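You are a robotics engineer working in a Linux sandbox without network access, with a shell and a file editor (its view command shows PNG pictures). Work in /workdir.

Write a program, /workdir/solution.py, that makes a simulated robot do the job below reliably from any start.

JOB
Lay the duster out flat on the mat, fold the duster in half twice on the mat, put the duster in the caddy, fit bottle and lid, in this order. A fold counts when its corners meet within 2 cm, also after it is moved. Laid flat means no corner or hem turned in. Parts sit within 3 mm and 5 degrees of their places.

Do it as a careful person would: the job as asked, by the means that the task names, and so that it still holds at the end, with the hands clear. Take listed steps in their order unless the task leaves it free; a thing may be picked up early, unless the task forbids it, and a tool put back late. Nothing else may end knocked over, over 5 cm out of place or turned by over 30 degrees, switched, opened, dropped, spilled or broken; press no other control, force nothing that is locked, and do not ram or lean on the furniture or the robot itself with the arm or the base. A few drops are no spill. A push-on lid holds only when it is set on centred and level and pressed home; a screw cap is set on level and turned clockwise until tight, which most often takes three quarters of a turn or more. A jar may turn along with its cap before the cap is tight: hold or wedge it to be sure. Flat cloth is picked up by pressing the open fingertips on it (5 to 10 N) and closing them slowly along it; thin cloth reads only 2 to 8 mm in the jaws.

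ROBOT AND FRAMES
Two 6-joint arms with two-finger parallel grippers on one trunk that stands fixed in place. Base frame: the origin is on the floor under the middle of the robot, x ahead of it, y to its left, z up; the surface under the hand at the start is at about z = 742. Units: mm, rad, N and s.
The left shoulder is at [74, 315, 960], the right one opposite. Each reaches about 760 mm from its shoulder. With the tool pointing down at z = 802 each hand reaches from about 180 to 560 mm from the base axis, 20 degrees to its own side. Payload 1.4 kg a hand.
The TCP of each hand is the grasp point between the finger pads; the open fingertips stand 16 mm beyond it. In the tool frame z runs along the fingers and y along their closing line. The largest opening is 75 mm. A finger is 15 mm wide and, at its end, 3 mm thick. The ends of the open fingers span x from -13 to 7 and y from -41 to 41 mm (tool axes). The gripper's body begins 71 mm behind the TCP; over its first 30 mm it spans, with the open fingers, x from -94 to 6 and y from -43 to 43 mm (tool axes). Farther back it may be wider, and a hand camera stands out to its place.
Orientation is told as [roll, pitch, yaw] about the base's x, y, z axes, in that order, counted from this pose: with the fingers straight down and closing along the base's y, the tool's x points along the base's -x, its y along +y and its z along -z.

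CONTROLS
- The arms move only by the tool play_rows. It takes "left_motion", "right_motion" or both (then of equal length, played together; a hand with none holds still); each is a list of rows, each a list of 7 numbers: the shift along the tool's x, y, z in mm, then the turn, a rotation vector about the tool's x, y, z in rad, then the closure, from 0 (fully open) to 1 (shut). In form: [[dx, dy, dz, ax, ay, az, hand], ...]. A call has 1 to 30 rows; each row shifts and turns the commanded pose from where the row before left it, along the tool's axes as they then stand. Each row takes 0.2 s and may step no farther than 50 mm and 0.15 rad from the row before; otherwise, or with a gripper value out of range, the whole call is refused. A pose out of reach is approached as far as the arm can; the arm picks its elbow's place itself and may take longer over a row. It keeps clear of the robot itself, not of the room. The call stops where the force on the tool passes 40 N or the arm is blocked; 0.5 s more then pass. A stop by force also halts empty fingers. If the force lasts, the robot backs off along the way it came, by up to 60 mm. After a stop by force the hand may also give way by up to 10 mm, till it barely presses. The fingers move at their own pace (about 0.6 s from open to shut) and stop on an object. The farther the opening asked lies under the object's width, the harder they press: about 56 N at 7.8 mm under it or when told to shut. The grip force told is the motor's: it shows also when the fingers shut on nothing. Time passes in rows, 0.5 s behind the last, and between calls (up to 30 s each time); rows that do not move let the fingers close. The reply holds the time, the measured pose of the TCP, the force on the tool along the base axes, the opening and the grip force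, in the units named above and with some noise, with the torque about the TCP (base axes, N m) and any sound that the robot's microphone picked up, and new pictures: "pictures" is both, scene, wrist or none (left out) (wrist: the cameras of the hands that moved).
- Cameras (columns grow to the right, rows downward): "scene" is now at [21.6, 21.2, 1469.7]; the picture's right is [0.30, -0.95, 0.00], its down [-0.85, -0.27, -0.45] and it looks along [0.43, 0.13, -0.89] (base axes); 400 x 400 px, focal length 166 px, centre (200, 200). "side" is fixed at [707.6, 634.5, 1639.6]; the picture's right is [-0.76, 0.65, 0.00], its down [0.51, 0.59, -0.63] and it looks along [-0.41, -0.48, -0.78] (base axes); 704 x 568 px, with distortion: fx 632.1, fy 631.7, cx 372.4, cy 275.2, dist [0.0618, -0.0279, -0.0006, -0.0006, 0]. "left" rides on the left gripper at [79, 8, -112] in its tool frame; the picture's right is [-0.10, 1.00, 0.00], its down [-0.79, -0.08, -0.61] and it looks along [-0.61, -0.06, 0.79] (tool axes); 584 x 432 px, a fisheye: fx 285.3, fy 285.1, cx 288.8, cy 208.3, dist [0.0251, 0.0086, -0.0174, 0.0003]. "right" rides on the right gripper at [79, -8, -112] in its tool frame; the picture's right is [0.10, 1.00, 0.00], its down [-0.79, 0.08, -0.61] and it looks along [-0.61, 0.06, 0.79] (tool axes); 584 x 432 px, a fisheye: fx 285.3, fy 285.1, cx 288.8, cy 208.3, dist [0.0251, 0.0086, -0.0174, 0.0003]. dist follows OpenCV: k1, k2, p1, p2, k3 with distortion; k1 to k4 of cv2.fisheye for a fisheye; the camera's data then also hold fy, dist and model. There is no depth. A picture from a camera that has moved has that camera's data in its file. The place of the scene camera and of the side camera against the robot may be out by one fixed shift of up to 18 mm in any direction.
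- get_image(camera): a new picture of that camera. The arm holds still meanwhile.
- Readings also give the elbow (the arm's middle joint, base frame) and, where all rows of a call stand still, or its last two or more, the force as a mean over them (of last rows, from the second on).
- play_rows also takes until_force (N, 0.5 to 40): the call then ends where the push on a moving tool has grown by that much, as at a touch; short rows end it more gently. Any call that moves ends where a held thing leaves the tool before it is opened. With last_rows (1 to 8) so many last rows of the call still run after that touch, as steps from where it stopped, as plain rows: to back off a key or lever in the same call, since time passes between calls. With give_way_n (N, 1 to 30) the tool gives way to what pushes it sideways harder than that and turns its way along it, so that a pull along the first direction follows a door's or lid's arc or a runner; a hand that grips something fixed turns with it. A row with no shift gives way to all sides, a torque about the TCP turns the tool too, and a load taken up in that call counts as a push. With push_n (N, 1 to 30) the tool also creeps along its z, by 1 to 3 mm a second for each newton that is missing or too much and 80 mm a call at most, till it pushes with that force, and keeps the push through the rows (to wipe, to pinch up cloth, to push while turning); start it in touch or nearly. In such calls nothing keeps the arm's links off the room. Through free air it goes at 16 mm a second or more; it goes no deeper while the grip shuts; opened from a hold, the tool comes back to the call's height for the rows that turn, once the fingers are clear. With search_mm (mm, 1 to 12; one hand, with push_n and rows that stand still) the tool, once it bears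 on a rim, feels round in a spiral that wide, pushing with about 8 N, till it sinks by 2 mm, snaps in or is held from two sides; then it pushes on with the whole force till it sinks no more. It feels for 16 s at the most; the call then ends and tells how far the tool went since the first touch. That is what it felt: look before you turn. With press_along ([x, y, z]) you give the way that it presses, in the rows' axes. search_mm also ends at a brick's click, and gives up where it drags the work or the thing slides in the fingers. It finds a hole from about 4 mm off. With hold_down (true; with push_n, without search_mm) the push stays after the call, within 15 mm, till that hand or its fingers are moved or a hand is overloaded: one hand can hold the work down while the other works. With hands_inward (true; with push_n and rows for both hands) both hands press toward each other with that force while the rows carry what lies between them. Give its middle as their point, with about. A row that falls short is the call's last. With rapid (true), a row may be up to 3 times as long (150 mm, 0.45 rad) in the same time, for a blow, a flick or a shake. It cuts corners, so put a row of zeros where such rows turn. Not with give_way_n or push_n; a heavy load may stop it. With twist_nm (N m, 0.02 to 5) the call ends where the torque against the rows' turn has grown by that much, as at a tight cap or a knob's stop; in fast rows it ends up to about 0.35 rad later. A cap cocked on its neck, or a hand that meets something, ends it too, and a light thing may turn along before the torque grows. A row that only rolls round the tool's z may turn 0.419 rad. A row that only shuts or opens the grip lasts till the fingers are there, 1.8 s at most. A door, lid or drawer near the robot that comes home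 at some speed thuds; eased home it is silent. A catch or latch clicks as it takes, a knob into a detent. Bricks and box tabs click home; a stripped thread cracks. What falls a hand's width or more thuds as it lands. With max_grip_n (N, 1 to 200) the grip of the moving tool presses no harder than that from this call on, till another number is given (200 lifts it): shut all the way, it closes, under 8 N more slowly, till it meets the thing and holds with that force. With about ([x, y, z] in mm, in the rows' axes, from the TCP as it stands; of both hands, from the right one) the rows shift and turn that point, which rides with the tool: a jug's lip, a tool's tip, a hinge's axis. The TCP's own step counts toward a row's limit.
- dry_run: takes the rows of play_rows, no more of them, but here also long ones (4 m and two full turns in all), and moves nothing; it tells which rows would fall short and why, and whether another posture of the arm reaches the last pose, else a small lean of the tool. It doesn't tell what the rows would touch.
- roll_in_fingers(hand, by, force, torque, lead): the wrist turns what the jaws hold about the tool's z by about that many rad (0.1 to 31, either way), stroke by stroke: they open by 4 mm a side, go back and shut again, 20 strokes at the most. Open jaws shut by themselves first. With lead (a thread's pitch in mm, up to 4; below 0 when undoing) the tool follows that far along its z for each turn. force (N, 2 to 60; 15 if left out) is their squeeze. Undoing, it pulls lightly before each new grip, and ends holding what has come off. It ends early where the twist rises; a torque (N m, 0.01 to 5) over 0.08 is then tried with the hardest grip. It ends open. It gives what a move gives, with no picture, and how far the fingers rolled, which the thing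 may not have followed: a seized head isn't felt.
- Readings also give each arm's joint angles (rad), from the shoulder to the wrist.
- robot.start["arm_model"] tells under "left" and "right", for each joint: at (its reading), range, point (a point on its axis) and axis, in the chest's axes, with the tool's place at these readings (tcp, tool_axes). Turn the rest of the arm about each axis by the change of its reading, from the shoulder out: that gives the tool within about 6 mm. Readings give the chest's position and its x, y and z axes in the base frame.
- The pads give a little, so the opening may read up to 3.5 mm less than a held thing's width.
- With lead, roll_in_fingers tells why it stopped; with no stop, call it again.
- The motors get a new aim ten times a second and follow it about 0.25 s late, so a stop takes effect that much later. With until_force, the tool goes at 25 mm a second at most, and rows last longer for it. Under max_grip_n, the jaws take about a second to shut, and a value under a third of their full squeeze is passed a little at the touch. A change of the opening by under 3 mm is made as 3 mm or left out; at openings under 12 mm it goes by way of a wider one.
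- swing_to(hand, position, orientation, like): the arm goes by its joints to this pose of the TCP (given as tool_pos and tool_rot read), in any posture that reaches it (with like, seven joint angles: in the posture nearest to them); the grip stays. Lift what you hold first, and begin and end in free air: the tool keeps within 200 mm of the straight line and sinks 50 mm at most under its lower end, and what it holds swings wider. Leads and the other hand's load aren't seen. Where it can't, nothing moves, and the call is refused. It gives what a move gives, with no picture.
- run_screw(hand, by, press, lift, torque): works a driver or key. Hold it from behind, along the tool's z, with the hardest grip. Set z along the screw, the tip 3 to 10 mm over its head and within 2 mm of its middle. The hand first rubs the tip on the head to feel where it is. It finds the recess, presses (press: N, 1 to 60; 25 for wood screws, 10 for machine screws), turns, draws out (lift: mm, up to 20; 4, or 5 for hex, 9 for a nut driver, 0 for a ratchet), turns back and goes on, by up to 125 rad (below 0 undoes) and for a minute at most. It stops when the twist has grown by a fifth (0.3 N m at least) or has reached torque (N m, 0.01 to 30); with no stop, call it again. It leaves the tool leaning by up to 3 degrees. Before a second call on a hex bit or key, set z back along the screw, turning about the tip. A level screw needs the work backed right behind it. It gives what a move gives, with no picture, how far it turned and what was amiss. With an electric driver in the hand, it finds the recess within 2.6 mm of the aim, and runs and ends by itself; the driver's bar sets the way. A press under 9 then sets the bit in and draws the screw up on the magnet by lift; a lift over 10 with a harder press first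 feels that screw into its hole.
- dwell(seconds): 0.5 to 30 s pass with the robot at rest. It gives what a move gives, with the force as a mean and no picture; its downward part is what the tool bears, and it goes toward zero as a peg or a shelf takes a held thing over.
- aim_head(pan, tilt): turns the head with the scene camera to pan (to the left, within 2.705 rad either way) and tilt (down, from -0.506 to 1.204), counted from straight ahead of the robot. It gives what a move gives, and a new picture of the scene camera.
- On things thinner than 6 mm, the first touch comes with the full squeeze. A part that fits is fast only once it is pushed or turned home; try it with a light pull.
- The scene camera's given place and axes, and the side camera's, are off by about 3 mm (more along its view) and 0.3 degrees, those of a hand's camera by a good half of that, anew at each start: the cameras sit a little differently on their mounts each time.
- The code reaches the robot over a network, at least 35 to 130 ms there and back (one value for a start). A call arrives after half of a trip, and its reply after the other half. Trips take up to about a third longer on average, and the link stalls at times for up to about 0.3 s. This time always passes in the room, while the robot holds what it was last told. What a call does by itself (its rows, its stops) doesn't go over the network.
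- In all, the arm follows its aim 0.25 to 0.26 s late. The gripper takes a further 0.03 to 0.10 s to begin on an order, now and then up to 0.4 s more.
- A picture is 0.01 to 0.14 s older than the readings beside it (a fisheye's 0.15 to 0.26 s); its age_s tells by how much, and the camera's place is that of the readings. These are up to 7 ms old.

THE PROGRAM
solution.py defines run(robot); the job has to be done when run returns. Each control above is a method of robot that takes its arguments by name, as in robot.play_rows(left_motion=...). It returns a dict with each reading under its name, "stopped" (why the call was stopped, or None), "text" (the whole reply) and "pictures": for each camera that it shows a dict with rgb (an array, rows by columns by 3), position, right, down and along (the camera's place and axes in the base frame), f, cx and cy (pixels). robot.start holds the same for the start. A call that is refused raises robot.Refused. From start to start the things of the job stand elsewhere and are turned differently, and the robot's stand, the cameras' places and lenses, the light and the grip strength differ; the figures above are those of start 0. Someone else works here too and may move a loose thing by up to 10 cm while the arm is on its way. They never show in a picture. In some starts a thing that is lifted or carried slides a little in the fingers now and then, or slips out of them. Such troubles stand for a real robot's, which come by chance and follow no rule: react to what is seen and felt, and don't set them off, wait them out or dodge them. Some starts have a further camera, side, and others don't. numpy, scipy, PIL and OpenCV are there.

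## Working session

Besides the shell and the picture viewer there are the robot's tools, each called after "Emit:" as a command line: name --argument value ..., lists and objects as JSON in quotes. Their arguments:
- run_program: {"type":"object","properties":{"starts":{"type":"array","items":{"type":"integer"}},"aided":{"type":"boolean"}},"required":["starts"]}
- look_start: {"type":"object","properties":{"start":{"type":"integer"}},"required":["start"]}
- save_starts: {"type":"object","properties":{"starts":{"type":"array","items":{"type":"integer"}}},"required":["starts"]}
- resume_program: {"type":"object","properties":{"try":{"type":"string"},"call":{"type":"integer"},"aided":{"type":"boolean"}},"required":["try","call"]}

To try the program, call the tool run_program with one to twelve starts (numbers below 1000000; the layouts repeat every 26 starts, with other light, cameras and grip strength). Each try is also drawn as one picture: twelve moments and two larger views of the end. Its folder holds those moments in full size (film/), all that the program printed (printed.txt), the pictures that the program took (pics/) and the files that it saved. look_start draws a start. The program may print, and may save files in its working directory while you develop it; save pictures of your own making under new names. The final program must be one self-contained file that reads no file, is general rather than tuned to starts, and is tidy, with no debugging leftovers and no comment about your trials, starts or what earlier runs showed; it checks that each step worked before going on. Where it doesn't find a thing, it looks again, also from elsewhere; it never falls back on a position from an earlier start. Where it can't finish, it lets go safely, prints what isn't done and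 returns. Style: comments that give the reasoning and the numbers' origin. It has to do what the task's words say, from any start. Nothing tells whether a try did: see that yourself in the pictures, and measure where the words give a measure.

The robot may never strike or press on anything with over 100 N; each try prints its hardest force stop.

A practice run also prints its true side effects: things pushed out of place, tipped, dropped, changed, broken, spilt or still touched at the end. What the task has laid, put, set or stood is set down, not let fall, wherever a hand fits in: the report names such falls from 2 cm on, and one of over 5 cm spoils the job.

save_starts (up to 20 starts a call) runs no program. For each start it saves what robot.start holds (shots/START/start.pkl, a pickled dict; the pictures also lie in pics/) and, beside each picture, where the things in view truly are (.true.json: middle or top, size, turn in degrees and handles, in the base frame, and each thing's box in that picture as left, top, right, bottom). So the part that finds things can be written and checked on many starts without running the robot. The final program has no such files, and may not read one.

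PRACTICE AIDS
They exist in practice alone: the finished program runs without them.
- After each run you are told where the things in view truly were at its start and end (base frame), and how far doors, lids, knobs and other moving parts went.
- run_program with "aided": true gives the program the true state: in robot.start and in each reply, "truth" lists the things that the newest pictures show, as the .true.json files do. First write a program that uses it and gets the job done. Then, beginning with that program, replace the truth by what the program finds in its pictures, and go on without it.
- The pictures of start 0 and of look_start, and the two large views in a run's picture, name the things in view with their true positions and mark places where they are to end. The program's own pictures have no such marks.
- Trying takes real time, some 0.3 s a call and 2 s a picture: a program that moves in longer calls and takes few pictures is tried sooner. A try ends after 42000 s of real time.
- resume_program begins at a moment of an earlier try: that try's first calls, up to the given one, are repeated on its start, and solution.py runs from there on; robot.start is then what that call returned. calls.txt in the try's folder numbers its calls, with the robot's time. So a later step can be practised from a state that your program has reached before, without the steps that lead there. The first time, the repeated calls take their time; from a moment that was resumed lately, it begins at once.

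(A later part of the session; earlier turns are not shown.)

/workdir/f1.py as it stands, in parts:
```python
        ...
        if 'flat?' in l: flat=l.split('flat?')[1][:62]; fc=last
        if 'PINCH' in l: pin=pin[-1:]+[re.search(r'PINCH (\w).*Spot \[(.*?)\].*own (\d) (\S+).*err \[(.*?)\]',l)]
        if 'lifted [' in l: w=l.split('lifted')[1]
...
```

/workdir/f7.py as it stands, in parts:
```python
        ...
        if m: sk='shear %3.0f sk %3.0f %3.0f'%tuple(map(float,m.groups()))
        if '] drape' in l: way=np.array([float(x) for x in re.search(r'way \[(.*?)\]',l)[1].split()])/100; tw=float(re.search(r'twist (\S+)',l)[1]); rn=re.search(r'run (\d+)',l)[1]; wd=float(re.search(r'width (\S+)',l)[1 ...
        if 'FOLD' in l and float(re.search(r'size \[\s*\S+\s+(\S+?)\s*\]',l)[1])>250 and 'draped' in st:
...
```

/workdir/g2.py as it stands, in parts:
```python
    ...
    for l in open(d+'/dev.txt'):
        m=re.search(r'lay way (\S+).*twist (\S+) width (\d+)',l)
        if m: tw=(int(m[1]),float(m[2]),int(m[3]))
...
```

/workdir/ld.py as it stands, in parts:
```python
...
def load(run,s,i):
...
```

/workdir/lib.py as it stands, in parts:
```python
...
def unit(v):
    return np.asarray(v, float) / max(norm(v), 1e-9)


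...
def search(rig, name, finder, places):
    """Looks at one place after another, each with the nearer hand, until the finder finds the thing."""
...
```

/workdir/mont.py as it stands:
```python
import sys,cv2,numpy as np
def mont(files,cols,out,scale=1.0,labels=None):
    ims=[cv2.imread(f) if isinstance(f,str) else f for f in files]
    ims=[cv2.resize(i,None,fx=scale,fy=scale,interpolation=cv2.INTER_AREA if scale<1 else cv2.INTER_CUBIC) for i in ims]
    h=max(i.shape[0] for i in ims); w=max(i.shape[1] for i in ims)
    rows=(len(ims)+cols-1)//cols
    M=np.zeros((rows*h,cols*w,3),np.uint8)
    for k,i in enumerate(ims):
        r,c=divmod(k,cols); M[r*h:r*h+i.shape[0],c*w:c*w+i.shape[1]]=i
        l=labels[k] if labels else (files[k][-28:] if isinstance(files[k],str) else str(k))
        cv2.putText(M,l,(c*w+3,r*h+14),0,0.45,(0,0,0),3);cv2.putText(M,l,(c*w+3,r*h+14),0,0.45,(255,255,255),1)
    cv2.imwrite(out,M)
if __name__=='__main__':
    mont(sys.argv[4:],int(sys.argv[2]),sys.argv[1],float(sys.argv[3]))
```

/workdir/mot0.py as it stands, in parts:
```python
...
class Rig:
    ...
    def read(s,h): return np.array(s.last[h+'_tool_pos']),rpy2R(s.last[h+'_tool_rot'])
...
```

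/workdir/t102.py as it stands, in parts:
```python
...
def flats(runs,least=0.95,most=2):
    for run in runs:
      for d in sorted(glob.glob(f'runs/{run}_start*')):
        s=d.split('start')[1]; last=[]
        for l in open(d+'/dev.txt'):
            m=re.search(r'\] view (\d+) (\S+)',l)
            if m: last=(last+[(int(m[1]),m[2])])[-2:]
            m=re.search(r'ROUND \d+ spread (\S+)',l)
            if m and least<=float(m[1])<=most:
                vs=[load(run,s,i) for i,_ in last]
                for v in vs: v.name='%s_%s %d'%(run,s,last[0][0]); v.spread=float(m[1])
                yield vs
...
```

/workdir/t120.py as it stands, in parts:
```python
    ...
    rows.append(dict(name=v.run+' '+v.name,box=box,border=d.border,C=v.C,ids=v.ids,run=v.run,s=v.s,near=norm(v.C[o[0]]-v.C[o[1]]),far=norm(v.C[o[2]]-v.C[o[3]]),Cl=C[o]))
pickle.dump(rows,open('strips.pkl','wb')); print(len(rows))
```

```bash
cd /workdir; cat > t122.py <<'E'
from ld import *
import re
rows=pickle.load(open('strips.pkl','rb')); out=[]
for r in rows:
    L=open(f"runs/{r['run']}_start{r['s']}/dev.txt").read().split('\n')
    k=[i for i,l in enumerate(L) if re.search(r'\] view %d '%r['ids'][0],l)][0]
    j=max(i for i in range(k) if 'SKEW' in L[i] or '] plan ' in L[i])
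    jj=max(i for i in range(j) if re.search(r'view \d+ look_at',L[i]))
    v=load(r['run'],r['s'],int(re.search(r'view (\d+)',L[jj])[1])); F=v.C[:,:2]
    c=F.mean(0); far=F[:,0]>c[0]; left=F[:,1]>c[1]
    idx={(a,b):int(np.flatnonzero((far==a)&(left==b))[0]) for a in (0,1) for b in (0,1) if ((far==a)&(left==b)).any()}
    if len(idx)<4: continue
    par=int(np.prod(F[2]-F[0])>0)
    b=r['box']; ax=np.array([b.axes[0],b.axes[1]*np.sign(b.axes[1][0])])
    dl=r['C'][idx[1,1]]-r['C'][idx[0,1]]; dr=r['C'][idx[1,0]]-r['C'][idx[0,0]]
    dl=np.r_[ax@dl[:2],dl[2]]; dr=np.r_[ax@dr[:2],dr[2]]
    fold=unit(F[idx[1,1]]+F[idx[0,1]]-F[idx[1,0]]-F[idx[0,0]]); sh=(F[idx[1,1]]-F[idx[0,1]]+F[idx[1,0]]-F[idx[0,0]])@fold/2
    sk=[l for l in L[j-2:k] if 'SKEW' in l]; dr_=[l for l in L[j:k] if '] drape' in l][0]
    spin=any('SPIN' in l for l in L[max(j-40,0):j])
    tw=float(re.search(r'twist (\S+)',dr_)[1]); w=float(re.search(r'width (\S+)',dr_)[1])
    errs=[re.search(r'err \[(.*?)\]',l)[1] for l in L[j:k] if 'PINCH' in l]
    out.append((par,tw>0,'%-11s p%d tw %5.2f w %3.0f c %s trueshear %5.1f | L %s R %s | %s %s %s'%(r['name'],par,tw,w,c.round().astype(int),sh,dl.round().astype(int),dr.round().astype(int),sk[0].split('shear')[1] if sk else '','SPUN' if spin else '',[re.sub(' +',' ',e) for e in errs])))
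for o in sorted(out): print(o[2])
E
python3 t122.py
```

```text
047 62 45   p0 tw  1.40 w 262 c [437  69] trueshear  -9.0 | L [10 13  2] R [7 8 3] |   [' 1.8 -0.3 6. ', ' 0.7 -1.3 4.2']
047 64 26   p0 tw  1.40 w 266 c [448 117] trueshear  -3.5 | L [-2 11  0] R [-8  9  1] |   ['-2.4 -0. 3.3', '-4.4 -0.6 1.6']
047 64 43   p0 tw  1.39 w 266 c [470 107] trueshear  -0.0 | L [-2  6  1] R [-14   5   0] |   ['-3.4 -1.4 3.1', '-2.8 -1. 1.6']
047 67 27   p0 tw  1.53 w 264 c [451  64] trueshear -16.0 | L [-3 18  2] R [14 27 -8] |   ['-2.6 -0.5 3. ', '-1.6 -1.3 2.6']
047 67 85   p0 tw  1.38 w 264 c [456  41] trueshear  -7.5 | L [-2  6  1] R [-10   4   6] |   ['-1.3 -2.7 2.6', '-2.8 -0.2 3. ']
047 69 39   p0 tw  1.42 w 252 c [431  71] trueshear  -8.0 | L [ 4 14 18] R [4 6 6] |   ['-1.8 0.6 3. ', '-2.5 -2.8 1.1']
047 69 84   p0 tw  1.30 w 264 c [433  53] trueshear  -7.0 | L [ 5 20 16] R [-40  -4   0] |   ['-0.9 0.2 3.3', '-5.4 -0.3 0.7']
047 72 32   p0 tw  1.34 w 260 c [394  89] trueshear  -2.1 | L [-5  9 10] R [ 3  6 -2] |   ['-2.4 0.3 3.2', '0. 0.1 5.6']
047 73 45   p0 tw  1.37 w 262 c [412 120] trueshear   6.1 | L [-5  7  0] R [17  3 10] |   [' 1.6 -1. 5.3', '-1.7 -0.9 3.5']
050 77 48   p0 tw  1.36 w 254 c [367 -21] trueshear  -2.9 | L [ 5 -8 -1] R [ 3 -8  4] |  -3.62 shifts -15.09 -4.39 lead 6.12 pitch -0.00 -0.10  ['-2.3 2.6 0. ', ' 2.7 -1.2 5.3']
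050 78 35   p0 tw  1.24 w 260 c [355  66] trueshear  -1.4 | L [-3 13  3] R [14 15  1] |  2.82 shifts -6.58 -0.00 lead 6.11 pitch -0.00 -0.10  ['-2.1 3.3 0.6', ' 0.6 -0.1 3.8']
050 78 78   p0 tw  1.39 w 252 c [385  88] trueshear  -6.0 | L [-14  13  11] R [ 3 10 -1] |  -2.69 shifts -21.09 6.58 lead 4.57 pitch -0.00 -0.20  ['-3.1 4.1 0.2', '-1.1 -2. 4.4']
050 80 79   p0 tw  1.37 w 259 c [448  60] trueshear  -2.9 | L [-7  6  0] R [ 6 -2 14] |  -3.73 shifts -19.14 2.20 lead 4.74 pitch -0.00 -0.00  ['-2.7 -0. -1. ', '-0.7 -1. 2.5']
050 82 38   p0 tw  1.38 w 261 c [401   8] trueshear  -3.0 | L [-2  3  0] R [-1 -2  0] |  -0.96 shifts -13.00 -0.00 lead 5.54 pitch -0.00 -0.00  ['-3.5 2.8 0.6', ' 1.1 -0.7 3.3']
050 84 35   p0 tw  1.27 w 260 c [468  26] trueshear  -6.8 | L [ 6  3 16] R [ 2 -1  2] |  0.77 shifts -6.58 -4.39 lead 6.25 pitch -0.00 -0.00  ['-0.7 1. 3.6', '-4.4 0.2 2.6']
052 86 36   p0 tw  1.58 w 253 c [460  43] trueshear  -8.2 | L [-39  12  -6] R [ 0 11  1] |  -5.21 shifts -21.09 8.74 lead 0.97 pitch -0.00 -0.10  ['-1.2 0.8 2.1', '-3.1 0.5 1.3']
052 89 44   p0 tw  1.45 w 253 c [511  58] trueshear  -4.9 | L [-9 12  1] R [10  5  9] |  -5.22 shifts -21.09 2.20 lead 4.23 pitch -0.00 -0.10  [' 1.7 -0.5 2.5', '-1. -0.4 4.6']
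052 93 42   p0 tw  1.50 w 253 c [505  74] trueshear   0.9 | L [-7 12  6] R [1 3 0] |  -5.07 shifts -21.09 6.58 lead 2.19 pitch -0.00 -0.10  ['-3.9 1.1 2.4', '-3.8 -0. 2.2']
052 94 70   p0 tw  1.45 w 257 c [452  -7] trueshear  -6.4 | L [-2 -1  9] R [-2 -1  0] |  -3.30 shifts -15.09 -2.20 lead 5.34 pitch -0.00 -0.10  ['-3.3 1.5 1.8', '-3.9 0.4 1.3']
052 96 81   p0 tw  1.42 w 251 c [416 -22] trueshear  -8.5 | L [0 2 2] R [-2 -5  0] |  -10.51 shifts -21.09 -4.39 lead 2.23 pitch -0.00 -0.20  ['0.2 0.3 3.2', '-2.2 -1. 0.4']
052 97 38   p0 tw  1.37 w 257 c [425 -40] trueshear  -9.0 | L [3 2 2] R [0 0 4] |  0.56 shifts -6.58 -6.58 lead 7.14 pitch -0.00 -0.00  ['-1.1 1.9 3.6', '-2.9 -0.2 1.8']
053 101 53  p0 tw  1.43 w 263 c [443  23] trueshear  -0.1 | L [-3  5  3] R [3 1 4] |  -1.10 skews 0.00 0.00 pitch -0.00 -0.10  ['-1.1 -0.5 2.9', '-2.9 -1.8 0.1']
053 103 40  p0 tw  1.42 w 260 c [414   6] trueshear  -7.5 | L [ 7 12 13] R [7 3 4] |  -0.98 skews 0.00 0.00 pitch -0.00 -0.10  ['-0.4 0.4 0.1', '-2.2 0. 2.5']
053 104 39  p0 tw  1.39 w 265 c [412  62] trueshear  -7.0 | L [-2  2  1] R [-2  1  6] |  -5.28 skews 0.00 0.10 pitch -0.00 -0.00  ['-2.2 1.4 1.2', '-1.7 -0.8 3. ']
053 105 41  p0 tw  1.23 w 263 c [467  74] trueshear -16.7 | L [-1  5 12] R [-12  14   9] |  -2.52 skews 0.00 0.00 pitch -0.00 -0.00  ['-0. 2.9 1.1', '-3.9 -0.1 1.9']
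053 107 36  p0 tw  1.39 w 262 c [413 -31] trueshear   1.5 | L [2 2 2] R [ 3  0 12] |  -4.49 skews 0.00 0.00 pitch -0.00 -0.00  ['1.3 0.3 3.3', '-1.4 -0.7 1.2']
053 109 35  p0 tw  1.44 w 259 c [429 109] trueshear  -2.2 | L [-1  3  2] R [-2  0  1] |  -1.79 skews 0.00 0.20 pitch -0.00 -0.10  ['-1.9 2.8 3.9', '-4.1 -0.6 -0.2']
053 98 51   p0 tw  1.37 w 262 c [392  57] trueshear  -5.1 | L [-5 10  2] R [3 8 4] |  0.30 skews 0.00 0.10 pitch -0.00 -0.00  ['-3.9 -1.9 -0.2', '-1.9 -1.1 1. ']
047 63 49   p1 tw  1.24 w 262 c [485  64] trueshear   6.5 | L [-2 -1  7] R [  3 -11  13] |   ['-0.9 0.1 0.4', '-2.8 -0.3 -0.2']
047 65 54   p1 tw  1.24 w 263 c [446 -21] trueshear   3.9 | L [-1 -3  2] R [-1 -7  2] |   ['-0.2 -1.9 1.7', '-1.3 -0.1 1.6']
047 66 25   p1 tw  1.43 w 266 c [378  26] trueshear  -6.9 | L [-5 10  1] R [1 9 7] |   ['-1.8 1.5 1.2', '-3.5 0.6 0.2']
047 70 27   p1 tw  1.23 w 263 c [469 -13] trueshear  14.9 | L [-15 -20  -2] R [  5 -10  11] |   ['-0.6 -0.6 7. ', '-2.2 0.8 4. ']
047 73 86   p1 tw  1.28 w 265 c [402 145] trueshear   8.6 | L [-4 -2  2] R [ 3 -3  2] |   ['-0.5 -0.2 5.5', '-1.7 0.4 3.3']
050 74 55   p1 tw  1.30 w 261 c [452 -16] trueshear   9.9 | L [ -2 -13   7] R [-13 -17  -1] |  5.09 shifts -2.20 -2.20 lead 7.29 pitch -0.00 -0.00  ['0.4 0.8 4.9', '-5.5 0.9 4. ']
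050 75 60   p1 tw  1.46 w 257 c [483  16] trueshear  10.1 | L [  0 -10   2] R [  0 -16   4] |  -1.00 shifts -15.09 2.20 lead 5.45 pitch -0.00 -0.00  [' 1.9 -0.3 1.9', '-2.8 1.3 2.3']
050 79 33   p1 tw  1.33 w 259 c [438  57] trueshear   2.5 | L [ 1 -9  0] R [ -2 -10   7] |  -0.29 shifts -17.13 6.58 lead 4.99 pitch -0.00 -0.00  ['-0.8 -0.8 3. ', '-0.7 -1.7 3. ']
050 80 31   p1 tw  1.51 w 246 c [448  79] trueshear  -7.6 | L [ -2 -12   2] R [-1 -6  3] |  -7.87 shifts -21.09 8.74 lead -1.69 pitch -0.00 -0.20  ['-2.5 -0.4 -1.3', '-1.8 1.3 2.7']
050 85 46   p1 tw  1.42 w 255 c [422  60] trueshear  -0.0 | L [-29   4   2] R [3 5 0] |  -1.22 shifts -17.13 4.39 lead 5.15 pitch -0.00 -0.10  ['-2.7 1.6 -0.6', '-5. -1.3 6.3']
052 87 64   p1 tw  1.29 w 263 c [496 110] trueshear  -0.4 | L [-2 -4  1] R [ -5 -10  14] |  1.12 shifts -10.89 -0.00 lead 6.56 pitch -0.00 -0.00  ['-1.7 0.2 0.3', '-1.7 -0.3 3.8']
052 90 32   p1 tw  1.35 w 254 c [440 112] trueshear   2.6 | L [-17 -15   1] R [-2 -2  1] |  -4.31 shifts -21.09 4.39 lead 4.04 pitch -0.00 -0.10  ['-0.9 1.4 3.1', '-2.2 -1. 2.3']
052 91 39   p1 tw  1.23 w 260 c [444 -23] trueshear  -2.0 | L [-8 -5  4] R [-25 -11  12] |  -2.39 shifts -10.89 -6.58 lead 6.34 pitch -0.00 -0.00  ['-3. 1.3 0.8', '-0.7 1.3 2. ']
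052 92 31   p1 tw  1.55 w 256 c [434   9] trueshear   2.4 | L [-6 -3  0] R [ 0 -4  2] |  3.81 shifts -8.74 4.39 lead 5.98 pitch -0.00 -0.10  ['-1.9 0.1 2.5', '-4.9 -2.6 -1. ']
052 95 29   p1 tw  1.40 w 262 c [430  69] trueshear   0.5 | L [-31   4   0] R [ 1 -1  7] |  1.69 shifts -10.89 4.39 lead 4.94 pitch -0.00 -0.00  ['-0.2 -0.4 1.7', '-2.9 1.6 5.2']
052 96 27   p1 tw  1.56 w 252 c [441   2] trueshear  -4.1 | L [-5 -8  4] R [-3 -3  0] |  -3.69 shifts -21.09 4.39 lead 4.66 pitch -0.00 -0.10  ['1. 1.2 3.1', '-3.2 -0.6 0.9']
053 102 35  p1 tw  1.65 w 257 c [464  50] trueshear   4.5 | L [-1 -5  2] R [ 0 -7  7] |  1.97 skews 0.00 0.25 pitch -0.00 -0.30  ['-1.2 1.5 5.3', '-3.6 0.2 2.4']
053 106 45  p1 tw  1.40 w 259 c [425  76] trueshear  15.9 | L [-4 -4  1] R [-2 -6  0] |  0.25 skews 0.00 0.10 pitch -0.00 -0.10  ['-0.8 0.8 2.1', '-3.3 -0.9 -0.2']
053 108 40  p1 tw  1.52 w 261 c [430  -4] trueshear  -6.1 | L [0 0 2] R [-6 -3  2] |  -2.99 skews 0.00 0.05 pitch -0.00 -0.10  ['-1.3 0.3 0.8', '-4.3 0.3 1. ']
056 110 57  p1 tw  1.42 w 262 c [489  53] trueshear   0.1 | L [ 13 -12   0] R [ -2 -17   9] |  -3.54 skews 0.00 0.05 pitch -0.00 -0.00 SPUN [' 2. -0.4 2.2', '-3.3 -1.1 2.8']
056 111 34  p1 tw  1.40 w 263 c [416  55] trueshear   3.5 | L [-1 -4  8] R [-1 -6  2] |  3.58 skews 0.00 0.15 pitch -0.00 -0.00  [' 1.5 -2.2 4.1', '-2.5 0.6 4.7']
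056 112 51  p1 tw  1.46 w 257 c [426  48] trueshear   9.2 | L [ 0 -5  4] R [  8 -13  22] |  -1.30 skews 0.00 0.05 pitch -0.00 -0.30 SPUN ['1.8 0.3 4.2', ' 0.4 -1. 2.8']
056 113 43  p1 tw  1.31 w 255 c [497 131] trueshear  -6.3 | L [ 0 -3  1] R [-10  -8   2] |  -7.81 skews 0.00 0.00 pitch -0.00 -0.20 SPUN ['-3.1 -0.9 2.7', '-3.7 1.6 4.3']
056 115 51  p1 tw  1.24 w 260 c [496  88] trueshear  -0.6 | L [  4 -28   5] R [ -3 -15   8] |  -0.10 skews 0.00 0.05 pitch -0.00 -0.00 SPUN ['-1.2 0.7 4.3', '-2. 0.6 3.7']
056 116 50  p1 tw  1.35 w 257 c [492 152] trueshear  -2.1 | L [-2  0  1] R [ 0 -6  2] |  -2.69 skews 0.00 0.10 pitch -0.00 -0.20 SPUN ['-1.6 0.5 2.3', '-2.4 -1.4 5.3']
056 117 29  p1 tw  1.37 w 263 c [431 -20] trueshear   5.1 | L [ 1 -6  2] R [-2 -8  1] |  1.82 skews 0.00 0.00 pitch -0.00 -0.00  ['-2.4 2.5 2.1', '-1. 1.5 3. ']
056 118 46  p1 tw  1.39 w 262 c [429   3] trueshear  -1.0 | L [ 0 -1  2] R [-2 -2  5] |  -0.61 skews 0.00 0.00 pitch -0.00 -0.00 SPUN ['-1.2 -0.4 1.2', '-1.6 -0.7 2.2']
056 119 54  p1 tw  1.74 w 253 c [488  91] trueshear   4.8 | L [-2  2  5] R [-2 -1  0] |  4.49 skews 0.00 0.40 pitch -0.00 -0.30 SPUN ['-3. 2.2 3.2', '-3.6 -0.3 0.6']
056 120 51  p1 tw  1.33 w 266 c [500 -34] trueshear  22.2 | L [ 1 -4  1] R [ 20 -27  -3] |  -0.71 skews 0.00 0.00 pitch -0.00 -0.00  ['-0.8 2. 1.5', '0.8 1.2 2.2']
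056 121 29  p1 tw  1.60 w 255 c [443  66] trueshear  -4.9 | L [-3  0  0] R [0 1 1] |  -6.67 skews 0.00 0.30 pitch -0.00 -0.10  [' 0.1 -0.1 1.9', '-4.5 -2.2 0.9']
```

```bash
cd /workdir; cat src/p07_pinching.py
```

```text
# ----------------------------------------------------------------------------
# Pinching the duster
# ----------------------------------------------------------------------------

PRESS = 6.0         # N; the task says 5 to 10
HELD = 0.9          # empty jaws read 0, one doubled layer about 1.6 mm
# Ways to pinch a corner, closing along one of its hems: how far the jaws' middle is along
# that hem and in from it, and their opening. The next is tried when one gets no hold.
PINCHES = [(25, 15, 42), (30, 17, 46), (39, 16, 44)]
PITCHES = sorted(np.arange(-0.5, 0.81, 0.1), key=abs)


def survey(rig, hands, square, distance=420):
    """Looks at the duster where it should be, and again from elsewhere if part of it is hidden; None if it is not on the mat."""
    duster, views = None, []
    for _ in range(3):
        views += look_at(rig, hands, spread_over(square, MAT_Z), distance, unlike=views)
        try:
            duster = Duster(views[-len(hands):], rig.mat.centre)
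        except Failed:
            square, distance = rig.mat, 480
            continue
        if duster.unseen < 15 or len(hands) == 1:
            break
        square = Square(duster.centre, 0, np.abs(duster.border - duster.centre).max())
    return duster


def stance_at(rig, hand, tips, yaw, pitches=PITCHES):
    """The most upright way to set both fingertips down at this place and yaw, or None.

    Far places need the hand swung forward, which works only when it faces away from its shoulder."""
    for pitch in pitches:
        # A swung hand stands on one edge of its fingers, which should be the one at this place.
        stance = Stance(tips + at(5 * np.clip(pitch / 0.15, -1, 1) * along(yaw), 6 * abs(np.sin(pitch))), yaw, pitch)
        pose = stance.leant(hand, 0)
        if (reaches(hand, *pose, spare=20) and reaches(hand, *stance.moved(25 * UP).leant(hand, 0))
                and rig.room_gap(hand, inverse(hand, *pose)[0]) > 0):
            return stance
    return None


def stances_at(rig, hand, tips, yaws, pitches=PITCHES):
    """Ways to set both fingertips down at this place at about one of these yaws, as (cost, stance), the best first."""
    found, home = [], bearing(hand, tips)
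    wanted = wrap(np.array(yaws) - home)
    for yaw in {*np.clip(wanted[:, None] + (0, 0.2, -0.2, 0.45, -0.45, 0.8, -0.8), -1.8, 1.8).ravel()}:
        stance = stance_at(rig, hand, tips, home + yaw, pitches)
        if stance:
            found.append((2.5 * np.abs(yaw - wanted).min() + 0.8 * abs(stance.pitch), stance))
    return sorted(found, key=lambda f: f[0])


class Grip:
    """A hand's way of pinching the duster by a spot of its outline.

    The hand shifts by `draw` while the jaws shut, so that the finger on the
    side of the duster's body stays put and only the other one gathers cloth."""

    def __init__(self, spot, stance, bite, draw, cost, layers=0):
        self.spot, self.bite, self.cost = spot, bite, cost
        self.draw = float(draw @ left_of(along(stance.yaw)))
        # With one finger on the mat and one on so many layers, the hand is rolled to touch with both.
        self.step = 2.0 * layers * np.sign(self.draw)
        self.stance = Stance(stance.tips + layers * UP, stance.yaw, stance.pitch, np.arcsin(self.step / bite))

    def shift(self, stance):
        return at(self.draw * left_of(along(stance.yaw)), 0)

    def shut(self):
        return self.stance.moved(self.shift(self.stance))

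    def over(self, height):
        """A swung hand comes down along its fingers."""
        return self.stance.moved(at(-max(self.stance.pitch, 0) * max(height - 12, 0) * along(self.stance.yaw), height))

    def approach(self):
        return self.over(75).moved(at(-12 * along(self.stance.yaw), 0))

    def overhang(self, way):
        """How far the spot lies beyond the shut jaws in this direction, as the cloth lay."""
        return float((self.spot.tip - self.shut().tips)[:2] @ way)


def grips_at(rig, hand, spot, offset, closing, bite, drawn=False, cost=0.0, layers=0):
    """Grips at an offset from the spot that close along a direction, the best first."""
    tips = at(spot.tip[:2] + offset, MAT_Z)
    if any(box.distance(tips) < bite / 2 + 8 for box, _ in rig.room.values()):
        return []
    return [Grip(spot, stance, bite, drawn * bite / 2 * closing, cost + more, layers)
            for more, stance in stances_at(rig, hand, tips, heading(closing) + np.array([-0.5, 0.5]) * np.pi)]


def spot_grips(rig, hand, spot, style=0, toward=None):
    """Grips for a corner or a point of a hem, the best first; `toward` is the way to the other hand.

    The weave bends easily only along the hems, so the jaws close along one: if they can,
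    across the way to the other hand, as the ridge in them would else run on as a long pleat."""
    reach, inset, bite = PINCHES[style]
    if not isinstance(spot, Corner):
        return grips_at(rig, hand, spot, -inset * spot.out, left_of(spot.out), bite)
    if spot.angle < 1.1:    # several layers rolled to a point
        return grips_at(rig, hand, spot, -32 * spot.out, left_of(spot.out), 45)
    grips = []
    for way, run, side in zip(spot.ways, spot.runs, (1, -1)):
        offset = (reach + inset * max(1 / np.tan(spot.angle), 0)) * way + side * inset * left_of(way)
        cost = 0.6 * ramp(run, 70, 30) + (0 if toward is None else 2.5 * abs(way @ unit(toward)))
        grips += grips_at(rig, hand, spot, offset, way, bite, drawn=True, cost=cost)
    return sorted(grips, key=lambda grip: grip.cost)


def grips_gap(rig, grips):
    """The least clearance on the way down to these grips and while they shut."""
    return rig.stance_gap(*({hand: stage(grip) for hand, grip in grips.items()}
                            for stage in (Grip.approach, lambda grip: grip.stance, Grip.shut)))


def holding(rig):
    return [hand for hand, arm in rig.arms.items() if arm.grip and arm.closure == 1 and HELD < arm.width < 24]


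def find_again(view, spot):
    """How far from where it was seen before a close look shows the spot; None if the duster is not there."""
    sighting, shifts = Sighting(view, spot.tip, 90), []
    if isinstance(spot, Corner):
        for other in sighting.corners:
            point, miss = meeting((spot.eye, other.eye), (spot.tip, other.tip))
            level = view.on_plane(view.project(other.tip), spot.tip[2])[0]
            # Two looks from much the same side don't tell the height.
            crossed = norm(np.cross(unit(point - spot.eye), unit(point - other.eye))) > 0.35
            tip = point if crossed and miss < 5 and MAT_Z - 4 < point[2] < MAT_Z + 40 else level
            if other.out @ spot.out > 0.6 and norm(tip[:2] - spot.tip[:2]) < 24:
                shifts.append(at(tip - spot.tip, 0))
    elif not spot.raised:
        steps = np.arange(-20.0, 21.0)
        cells = sighting.cell(spot.tip[:2] + np.outer(steps, spot.out))
        cloth = sighting.cloth[cells]
        edges = np.flatnonzero(cloth[:-1] & ~cloth[1:] & ~sighting.blind[cells][1:])
        shifts = [at(steps[edge] * spot.out, 0) for edge in edges]
    if shifts:
        return min(shifts, key=norm)
    inner, outer = (sighting.cell(spot.tip[:2] + np.outer(reach, spot.out)) for reach in ((-14, -32), (22, 45)))
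    return np.zeros(3) if (sighting.cloth | sighting.hidden)[inner].any() and not sighting.cloth[outer].all() else None


def pinch(rig, grips, force=PRESS, lift=30):
    """Pinches up the duster with {hand: grip}, and tells which hands got hold of it.

    Someone may have moved it while the arm was on its way, so each hand looks again from close by."""
    for hand, grip in grips.items():
        rig.arms[hand].closure, rig.arms[hand].grip = 1 - grip.bite / OPENING, grip
    rig.swing({hand: grip.approach() for hand, grip in grips.items()}, still=3)
    shifts = {hand: find_again(rig.look(hand), grip.spot) if grip.spot else np.zeros(3) for hand, grip in grips.items()}
    if any(shift is None for shift in shifts.values()):
        raise Failed("the duster is no longer where it was")

    def over(height):
        return {hand: grip.over(height).moved(shifts[hand]) for hand, grip in grips.items()}

    rig.line((over(40), 25), (over(12), 14), still=1)
    rig.settle(grips, tries=1)
    rig.line((over(2), 10))
    rig.press(grips, force)
    dev_pinch(rig, grips, shifts) #DEV
    rig.rub({hand: grip.shift(grip.stance) for hand, grip in grips.items()}, dict.fromkeys(grips, 0.0), force, 6, still=2)
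    rig.line((rig.shifted(grips, 10 * UP), 8), (rig.shifted(grips, lift * UP), 15))
    say('lifted', [rig.arms[h].width for h in grips]) #DEV
    missed = [hand for hand in grips if hand not in holding(rig)]
    if missed:  # a mere wisp of cloth must not be dragged off
        rig.grip(dict.fromkeys(missed, 30))
    return [hand for hand in grips if hand not in missed]


def take_hold(rig, grips):
    """Pinches; a hand that misses tries the other ways of pinching its spot."""
    pinch(rig, grips)
    for hand, grip in grips.items():
        for style in range(1, len(PINCHES)):
            if hand in holding(rig):
                break
            # Like the first in yaw, as the way on was planned with that.
            choices = [g for g in spot_grips(rig, hand, grip.spot, style) if grips_gap(rig, {hand: g}) > 0]
            if choices:
                pinch(rig, {hand: min(choices, key=lambda g: g.cost + abs(wrap(g.stance.yaw - grip.stance.yaw)))})
    return holding(rig)


def let_go(rig, hands, wider=22):
    """Opens on the mat as the pinch closed, and further, which smooths its ridge out again; then rises."""
    arms = {hand: rig.arms[hand] for hand in hands}
    widths = {hand: min(arm.grip.bite + wider, OPENING) for hand, arm in arms.items()}
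    rig.press(hands, 2.5)
    rig.rub({hand: -arm.grip.shift(arm.stance) * widths[hand] / arm.grip.bite for hand, arm in arms.items()}, widths, 2.5, 7)
    rise(rig, hands)


def rise(rig, hands):
    for hand in hands:
        rig.arms[hand].grip = None
    rig.line((rig.shifted(hands, 20 * UP), 10), (rig.shifted(hands, 100 * UP), 40))


class Stroke:
    """A shut fingertip's way on the duster: it presses at `start`, drags by each of `legs`, and hops on by each of `dabs`."""

    def __init__(self, start, legs, dabs=()):
        self.start, self.legs, self.dabs = start, legs, dabs

    def stages(self, stance):
        high = [stance.moved(height * UP) for height in (60, 12)]
        return high + [stance.moved(at(shift, 0)) for shift in np.cumsum([(0, 0), *self.legs, *self.dabs], axis=0)]


def plan_strokes(rig, hands, strokes):
    """Which of these hands makes which stroke, as {hand: (stance, stroke)}; None if they can't."""
    best = np.inf, None
    for order in permutations(hands, len(strokes)):
        tasks = dict(zip(order, strokes))
        found = [stances_at(rig, hand, stroke.start, bearing(hand, stroke.start) + np.array([0, 1.3, -1.3]))[:4]
                 for hand, stroke in tasks.items()]
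        for choice in product(*found):
            starts = rig.kept_apart({hand: stance for hand, (_, stance) in zip(order, choice)})
            cost = sum(cost + norm(starts[hand].pointing() - stance.pointing()) for hand, (cost, stance) in zip(order, choice))
            steps = [dict(zip(order, stage)) for stage in zip(*(tasks[hand].stages(starts[hand]) for hand in order))]
            if cost < best[0] and rig.stance_gap(*steps) > -3:
                best = cost, {hand: (starts[hand], tasks[hand]) for hand in order}
    return best[1]


def touch_down(rig, stances, force):
    """Shut fingertips come down to these stances, and press."""
    for hand in stances:
        rig.arms[hand].closure = 1.0
    rig.swing({hand: stance.moved(60 * UP) for hand, stance in stances.items()})
    rig.line(({hand: stance.moved(12 * UP) for hand, stance in stances.items()}, 20), still=1)
    rig.settle(stances, tries=1)
    rig.line((stances, 10))
    rig.press(stances, force)


def make_strokes(rig, plan, force, friction, exact=False):
    touch_down(rig, {hand: stance for hand, (stance, _) in plan.items()}, force)
    say('pressed', *[x for hand in plan for x in (hand, 'err', rig.arms[hand].tips() - plan[hand][1].start, 'F', rig.arms[hand].force)]) #DEV
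    rig.slide([dict(zip(plan, shifts)) for shifts in zip(*(stroke.legs for _, stroke in plan.values()))], force, friction, exact)
    for shifts in zip(*(stroke.dabs for _, stroke in plan.values())):
        ends = {hand: rig.arms[hand].stance.moved(at(shift, 0)) for hand, shift in zip(plan, shifts)}
        rig.line((rig.shifted(plan, 8 * UP), 5), ({hand: end.moved(7 * UP) for hand, end in ends.items()}, 7), (ends, 8))
        rig.press(plan, force, still=0)
    rise(rig, plan)


class TwoHands:
    """Both hands on the duster, to be moved and turned as one."""

    MOST = 1.8      # a hand's yaw from its bearing

    def __init__(self, stances):
        self.stances = stances
        left, right = stances["left"].tips, stances["right"].tips
        self.width, self.middle, self.line = norm(left - right), (left + right)[:2] / 2, heading(left - right)

    def yaw(self, hand, place, twist):
        """The hand's yaw, counted from its bearing, when it has turned along with the duster."""
        stance = self.stances[hand]
        home = bearing(hand, stance.tips)
        return wrap(stance.yaw - home) + twist + home - bearing(hand, place)

    def over(self, middle, height, twist, width):
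        places = {hand: middle + side * along(self.line + twist) * width / 2 for hand, side in SIDE.items()}
        return {hand: Stance(at(place, MAT_Z + height), bearing(hand, place) + np.clip(self.yaw(hand, place, twist), -self.MOST, self.MOST))
                for hand, place in places.items()}


def set_down(rig):
    """Lowers whatever the hands still hold of the duster, well inside the mat's edges, and lets go."""
    hands = holding(rig)
    if hands:
        middle = np.mean([rig.arms[hand].stance.tips for hand in hands], axis=0)
        shift = at(rig.floor.nearest(middle, 130) - middle[:2], 0)
        # From over the caddy it must first clear the rim, hanging at full length.
        up = max(1020 - middle[2], 0) * UP if rig.floor.outside(middle) > 20 else 0 * UP
        rig.line((rig.shifted(hands, up), 30), (rig.shifted(hands, up + shift), 30),
                 ({hand: s.raised_to(MAT_Z + 8) for hand, s in rig.shifted(hands, shift).items()}, 20))
        let_go(rig, hands, 0)


def retreat(rig):
    """After a knock or a failed step: lets go, and gets both hands up and away."""
    for attempt in range(4):
        try:
            if attempt < 2:
                set_down(rig)
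            # Empty jaws stay as they are: near the robot's body they may have no room to open.
            gripping = [hand for hand, arm in rig.arms.items() if arm.width > HELD or arm.grip]
            if gripping:
                rig.grip(dict.fromkeys(gripping, 55), still=2, max_grip_n=200)
            for arm in rig.arms.values():
                arm.grip = None
            low = [hand for hand, arm in rig.arms.items() if arm.stance.tips[2] < 850]
            if low and (attempt % 2 or rig.arms_gap({}) > -5):
                rig.follow([{hand: backed(rig.arms[hand].goal, distance) for hand in low} for distance in (25, 70)])
            park(rig, SIDE)
            return
        except Failed as failure:
            print("while backing off:", failure)
            say('FAILED retreat', failure) #DEV
```

```bash
cd /workdir; cat t102.py | head -30; cat t108.py; cat g3.py
```

```text
import sys,re,glob
from ld import *
def flats(runs,least=0.95,most=2):
    for run in runs:
      for d in sorted(glob.glob(f'runs/{run}_start*')):
        s=d.split('start')[1]; last=[]
        for l in open(d+'/dev.txt'):
            m=re.search(r'\] view (\d+) (\S+)',l)
            if m: last=(last+[(int(m[1]),m[2])])[-2:]
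            m=re.search(r'ROUND \d+ spread (\S+)',l)
            if m and least<=float(m[1])<=most:
                vs=[load(run,s,i) for i,_ in last]
                for v in vs: v.name='%s_%s %d'%(run,s,last[0][0]); v.spread=float(m[1])
                yield vs
def own_frame(v,n=300):
    C=v.C; a=np.linspace(0,1,n)[:,None,None]; b=np.linspace(0,1,n)[None,:,None]
    G=(1-a)*(1-b)*C[0]+a*(1-b)*C[1]+a*b*C[2]+(1-a)*b*C[3]; G[...,2]=745
    uv=v.project(G.reshape(-1,3)).reshape(n,n,2).astype(np.float32)
    im=cv2.remap(v.rgb.astype(np.float32),uv[...,0],uv[...,1],cv2.INTER_CUBIC)
    y=(np.minimum(im[...,0],im[...,1])-im[...,2])/(im.sum(2)+20)>0.11
    return np.log(np.maximum(im[...,:2].sum(2),0)+10),y
if __name__=='__main__':
    ims=[];labs=[]
    for vs in flats(sys.argv[1].split(','),0.985):
        v=vs[0]; L,y=own_frame(v)
        w=cv2.GaussianBlur(y.astype(np.float32),(0,0),30); bg=cv2.GaussianBlur(L*y,(0,0),30)/(w+1e-6)
        g=np.clip(128+(cv2.GaussianBlur(L,(0,0),1.5)-bg)*2200,0,255).astype(np.uint8); g=cv2.cvtColor(g,cv2.COLOR_GRAY2BGR); g[~y]=(90,40,20)
        ims.append(g); labs.append(v.name)
    print(len(ims)); mont(ims[:20],5,'v/a.png',1.0,labs[:20])
from t102 import *
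ims=[];labs=[]
for vs in flats(['047','050','051','052','053'],0.975):
    v=vs[0]; C=v.C
    try: du=Duster([cover(x) for x in vs],v.mat.centre)
    except Failed: continue
    box=du.rectangle(np.array([1.,0])); Q=du.quad(box)
    for q in Q:
        cut=np.linalg.norm(du.border-q,axis=1).min(); k=np.argmin(np.linalg.norm(C[:,:2]-q,axis=1)); d=norm(C[k,:2]-q)
        if cut>7.5 or d>11:
            w=min(vs,key=lambda x:norm(x.p[:2]-q)); im,_=shown(w,45,0.4,q-18*unit(q-du.centre))
            ims.append(im); labs.append('%s k%d c%d d%d z%d'%(v.name[1:],k,cut,d,C[k,2]-742)); print(labs[-1],end=' | ')
print(len(ims)); mont(ims[-30:],6,'v/a.png',1.0,labs[-30:])
# states at >=0.95 that led to an L round or to folding
import re,glob,sys
for run in sys.argv[1:]:
  for d in sorted(glob.glob(f'runs/{run}_start*'),key=lambda d:int(d.split('start')[1])):
    cur=None;flat='';ni=0
    for l in open(d+'/dev.txt'):
        m=re.search(r'ROUND \d+ spread (\S+) true (\S+) top (\S+) gaps (\[.*?\])',l)
        if m: cur=m;flat='';continue
        if 'flat?' in l: flat=l.split('flat?')[1].strip()
        if 'IRON' in l and cur and 'cost inf' not in l: cur=None;ni+=1
        if cur and ('] pair' in l or 'SKEW' in l):
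            if float(cur[1])>=.945: print(d[5:8],d.split('start')[1],'L   ' if 'pair' in l else 'FOLD','irons',ni,cur[1],cur[2],cur[3],re.sub(r'\.\d?','',cur[4]),re.sub(r'(\d)\.\d?(?=[ \]])',r'\1',flat))
            cur=None;ni=0
```

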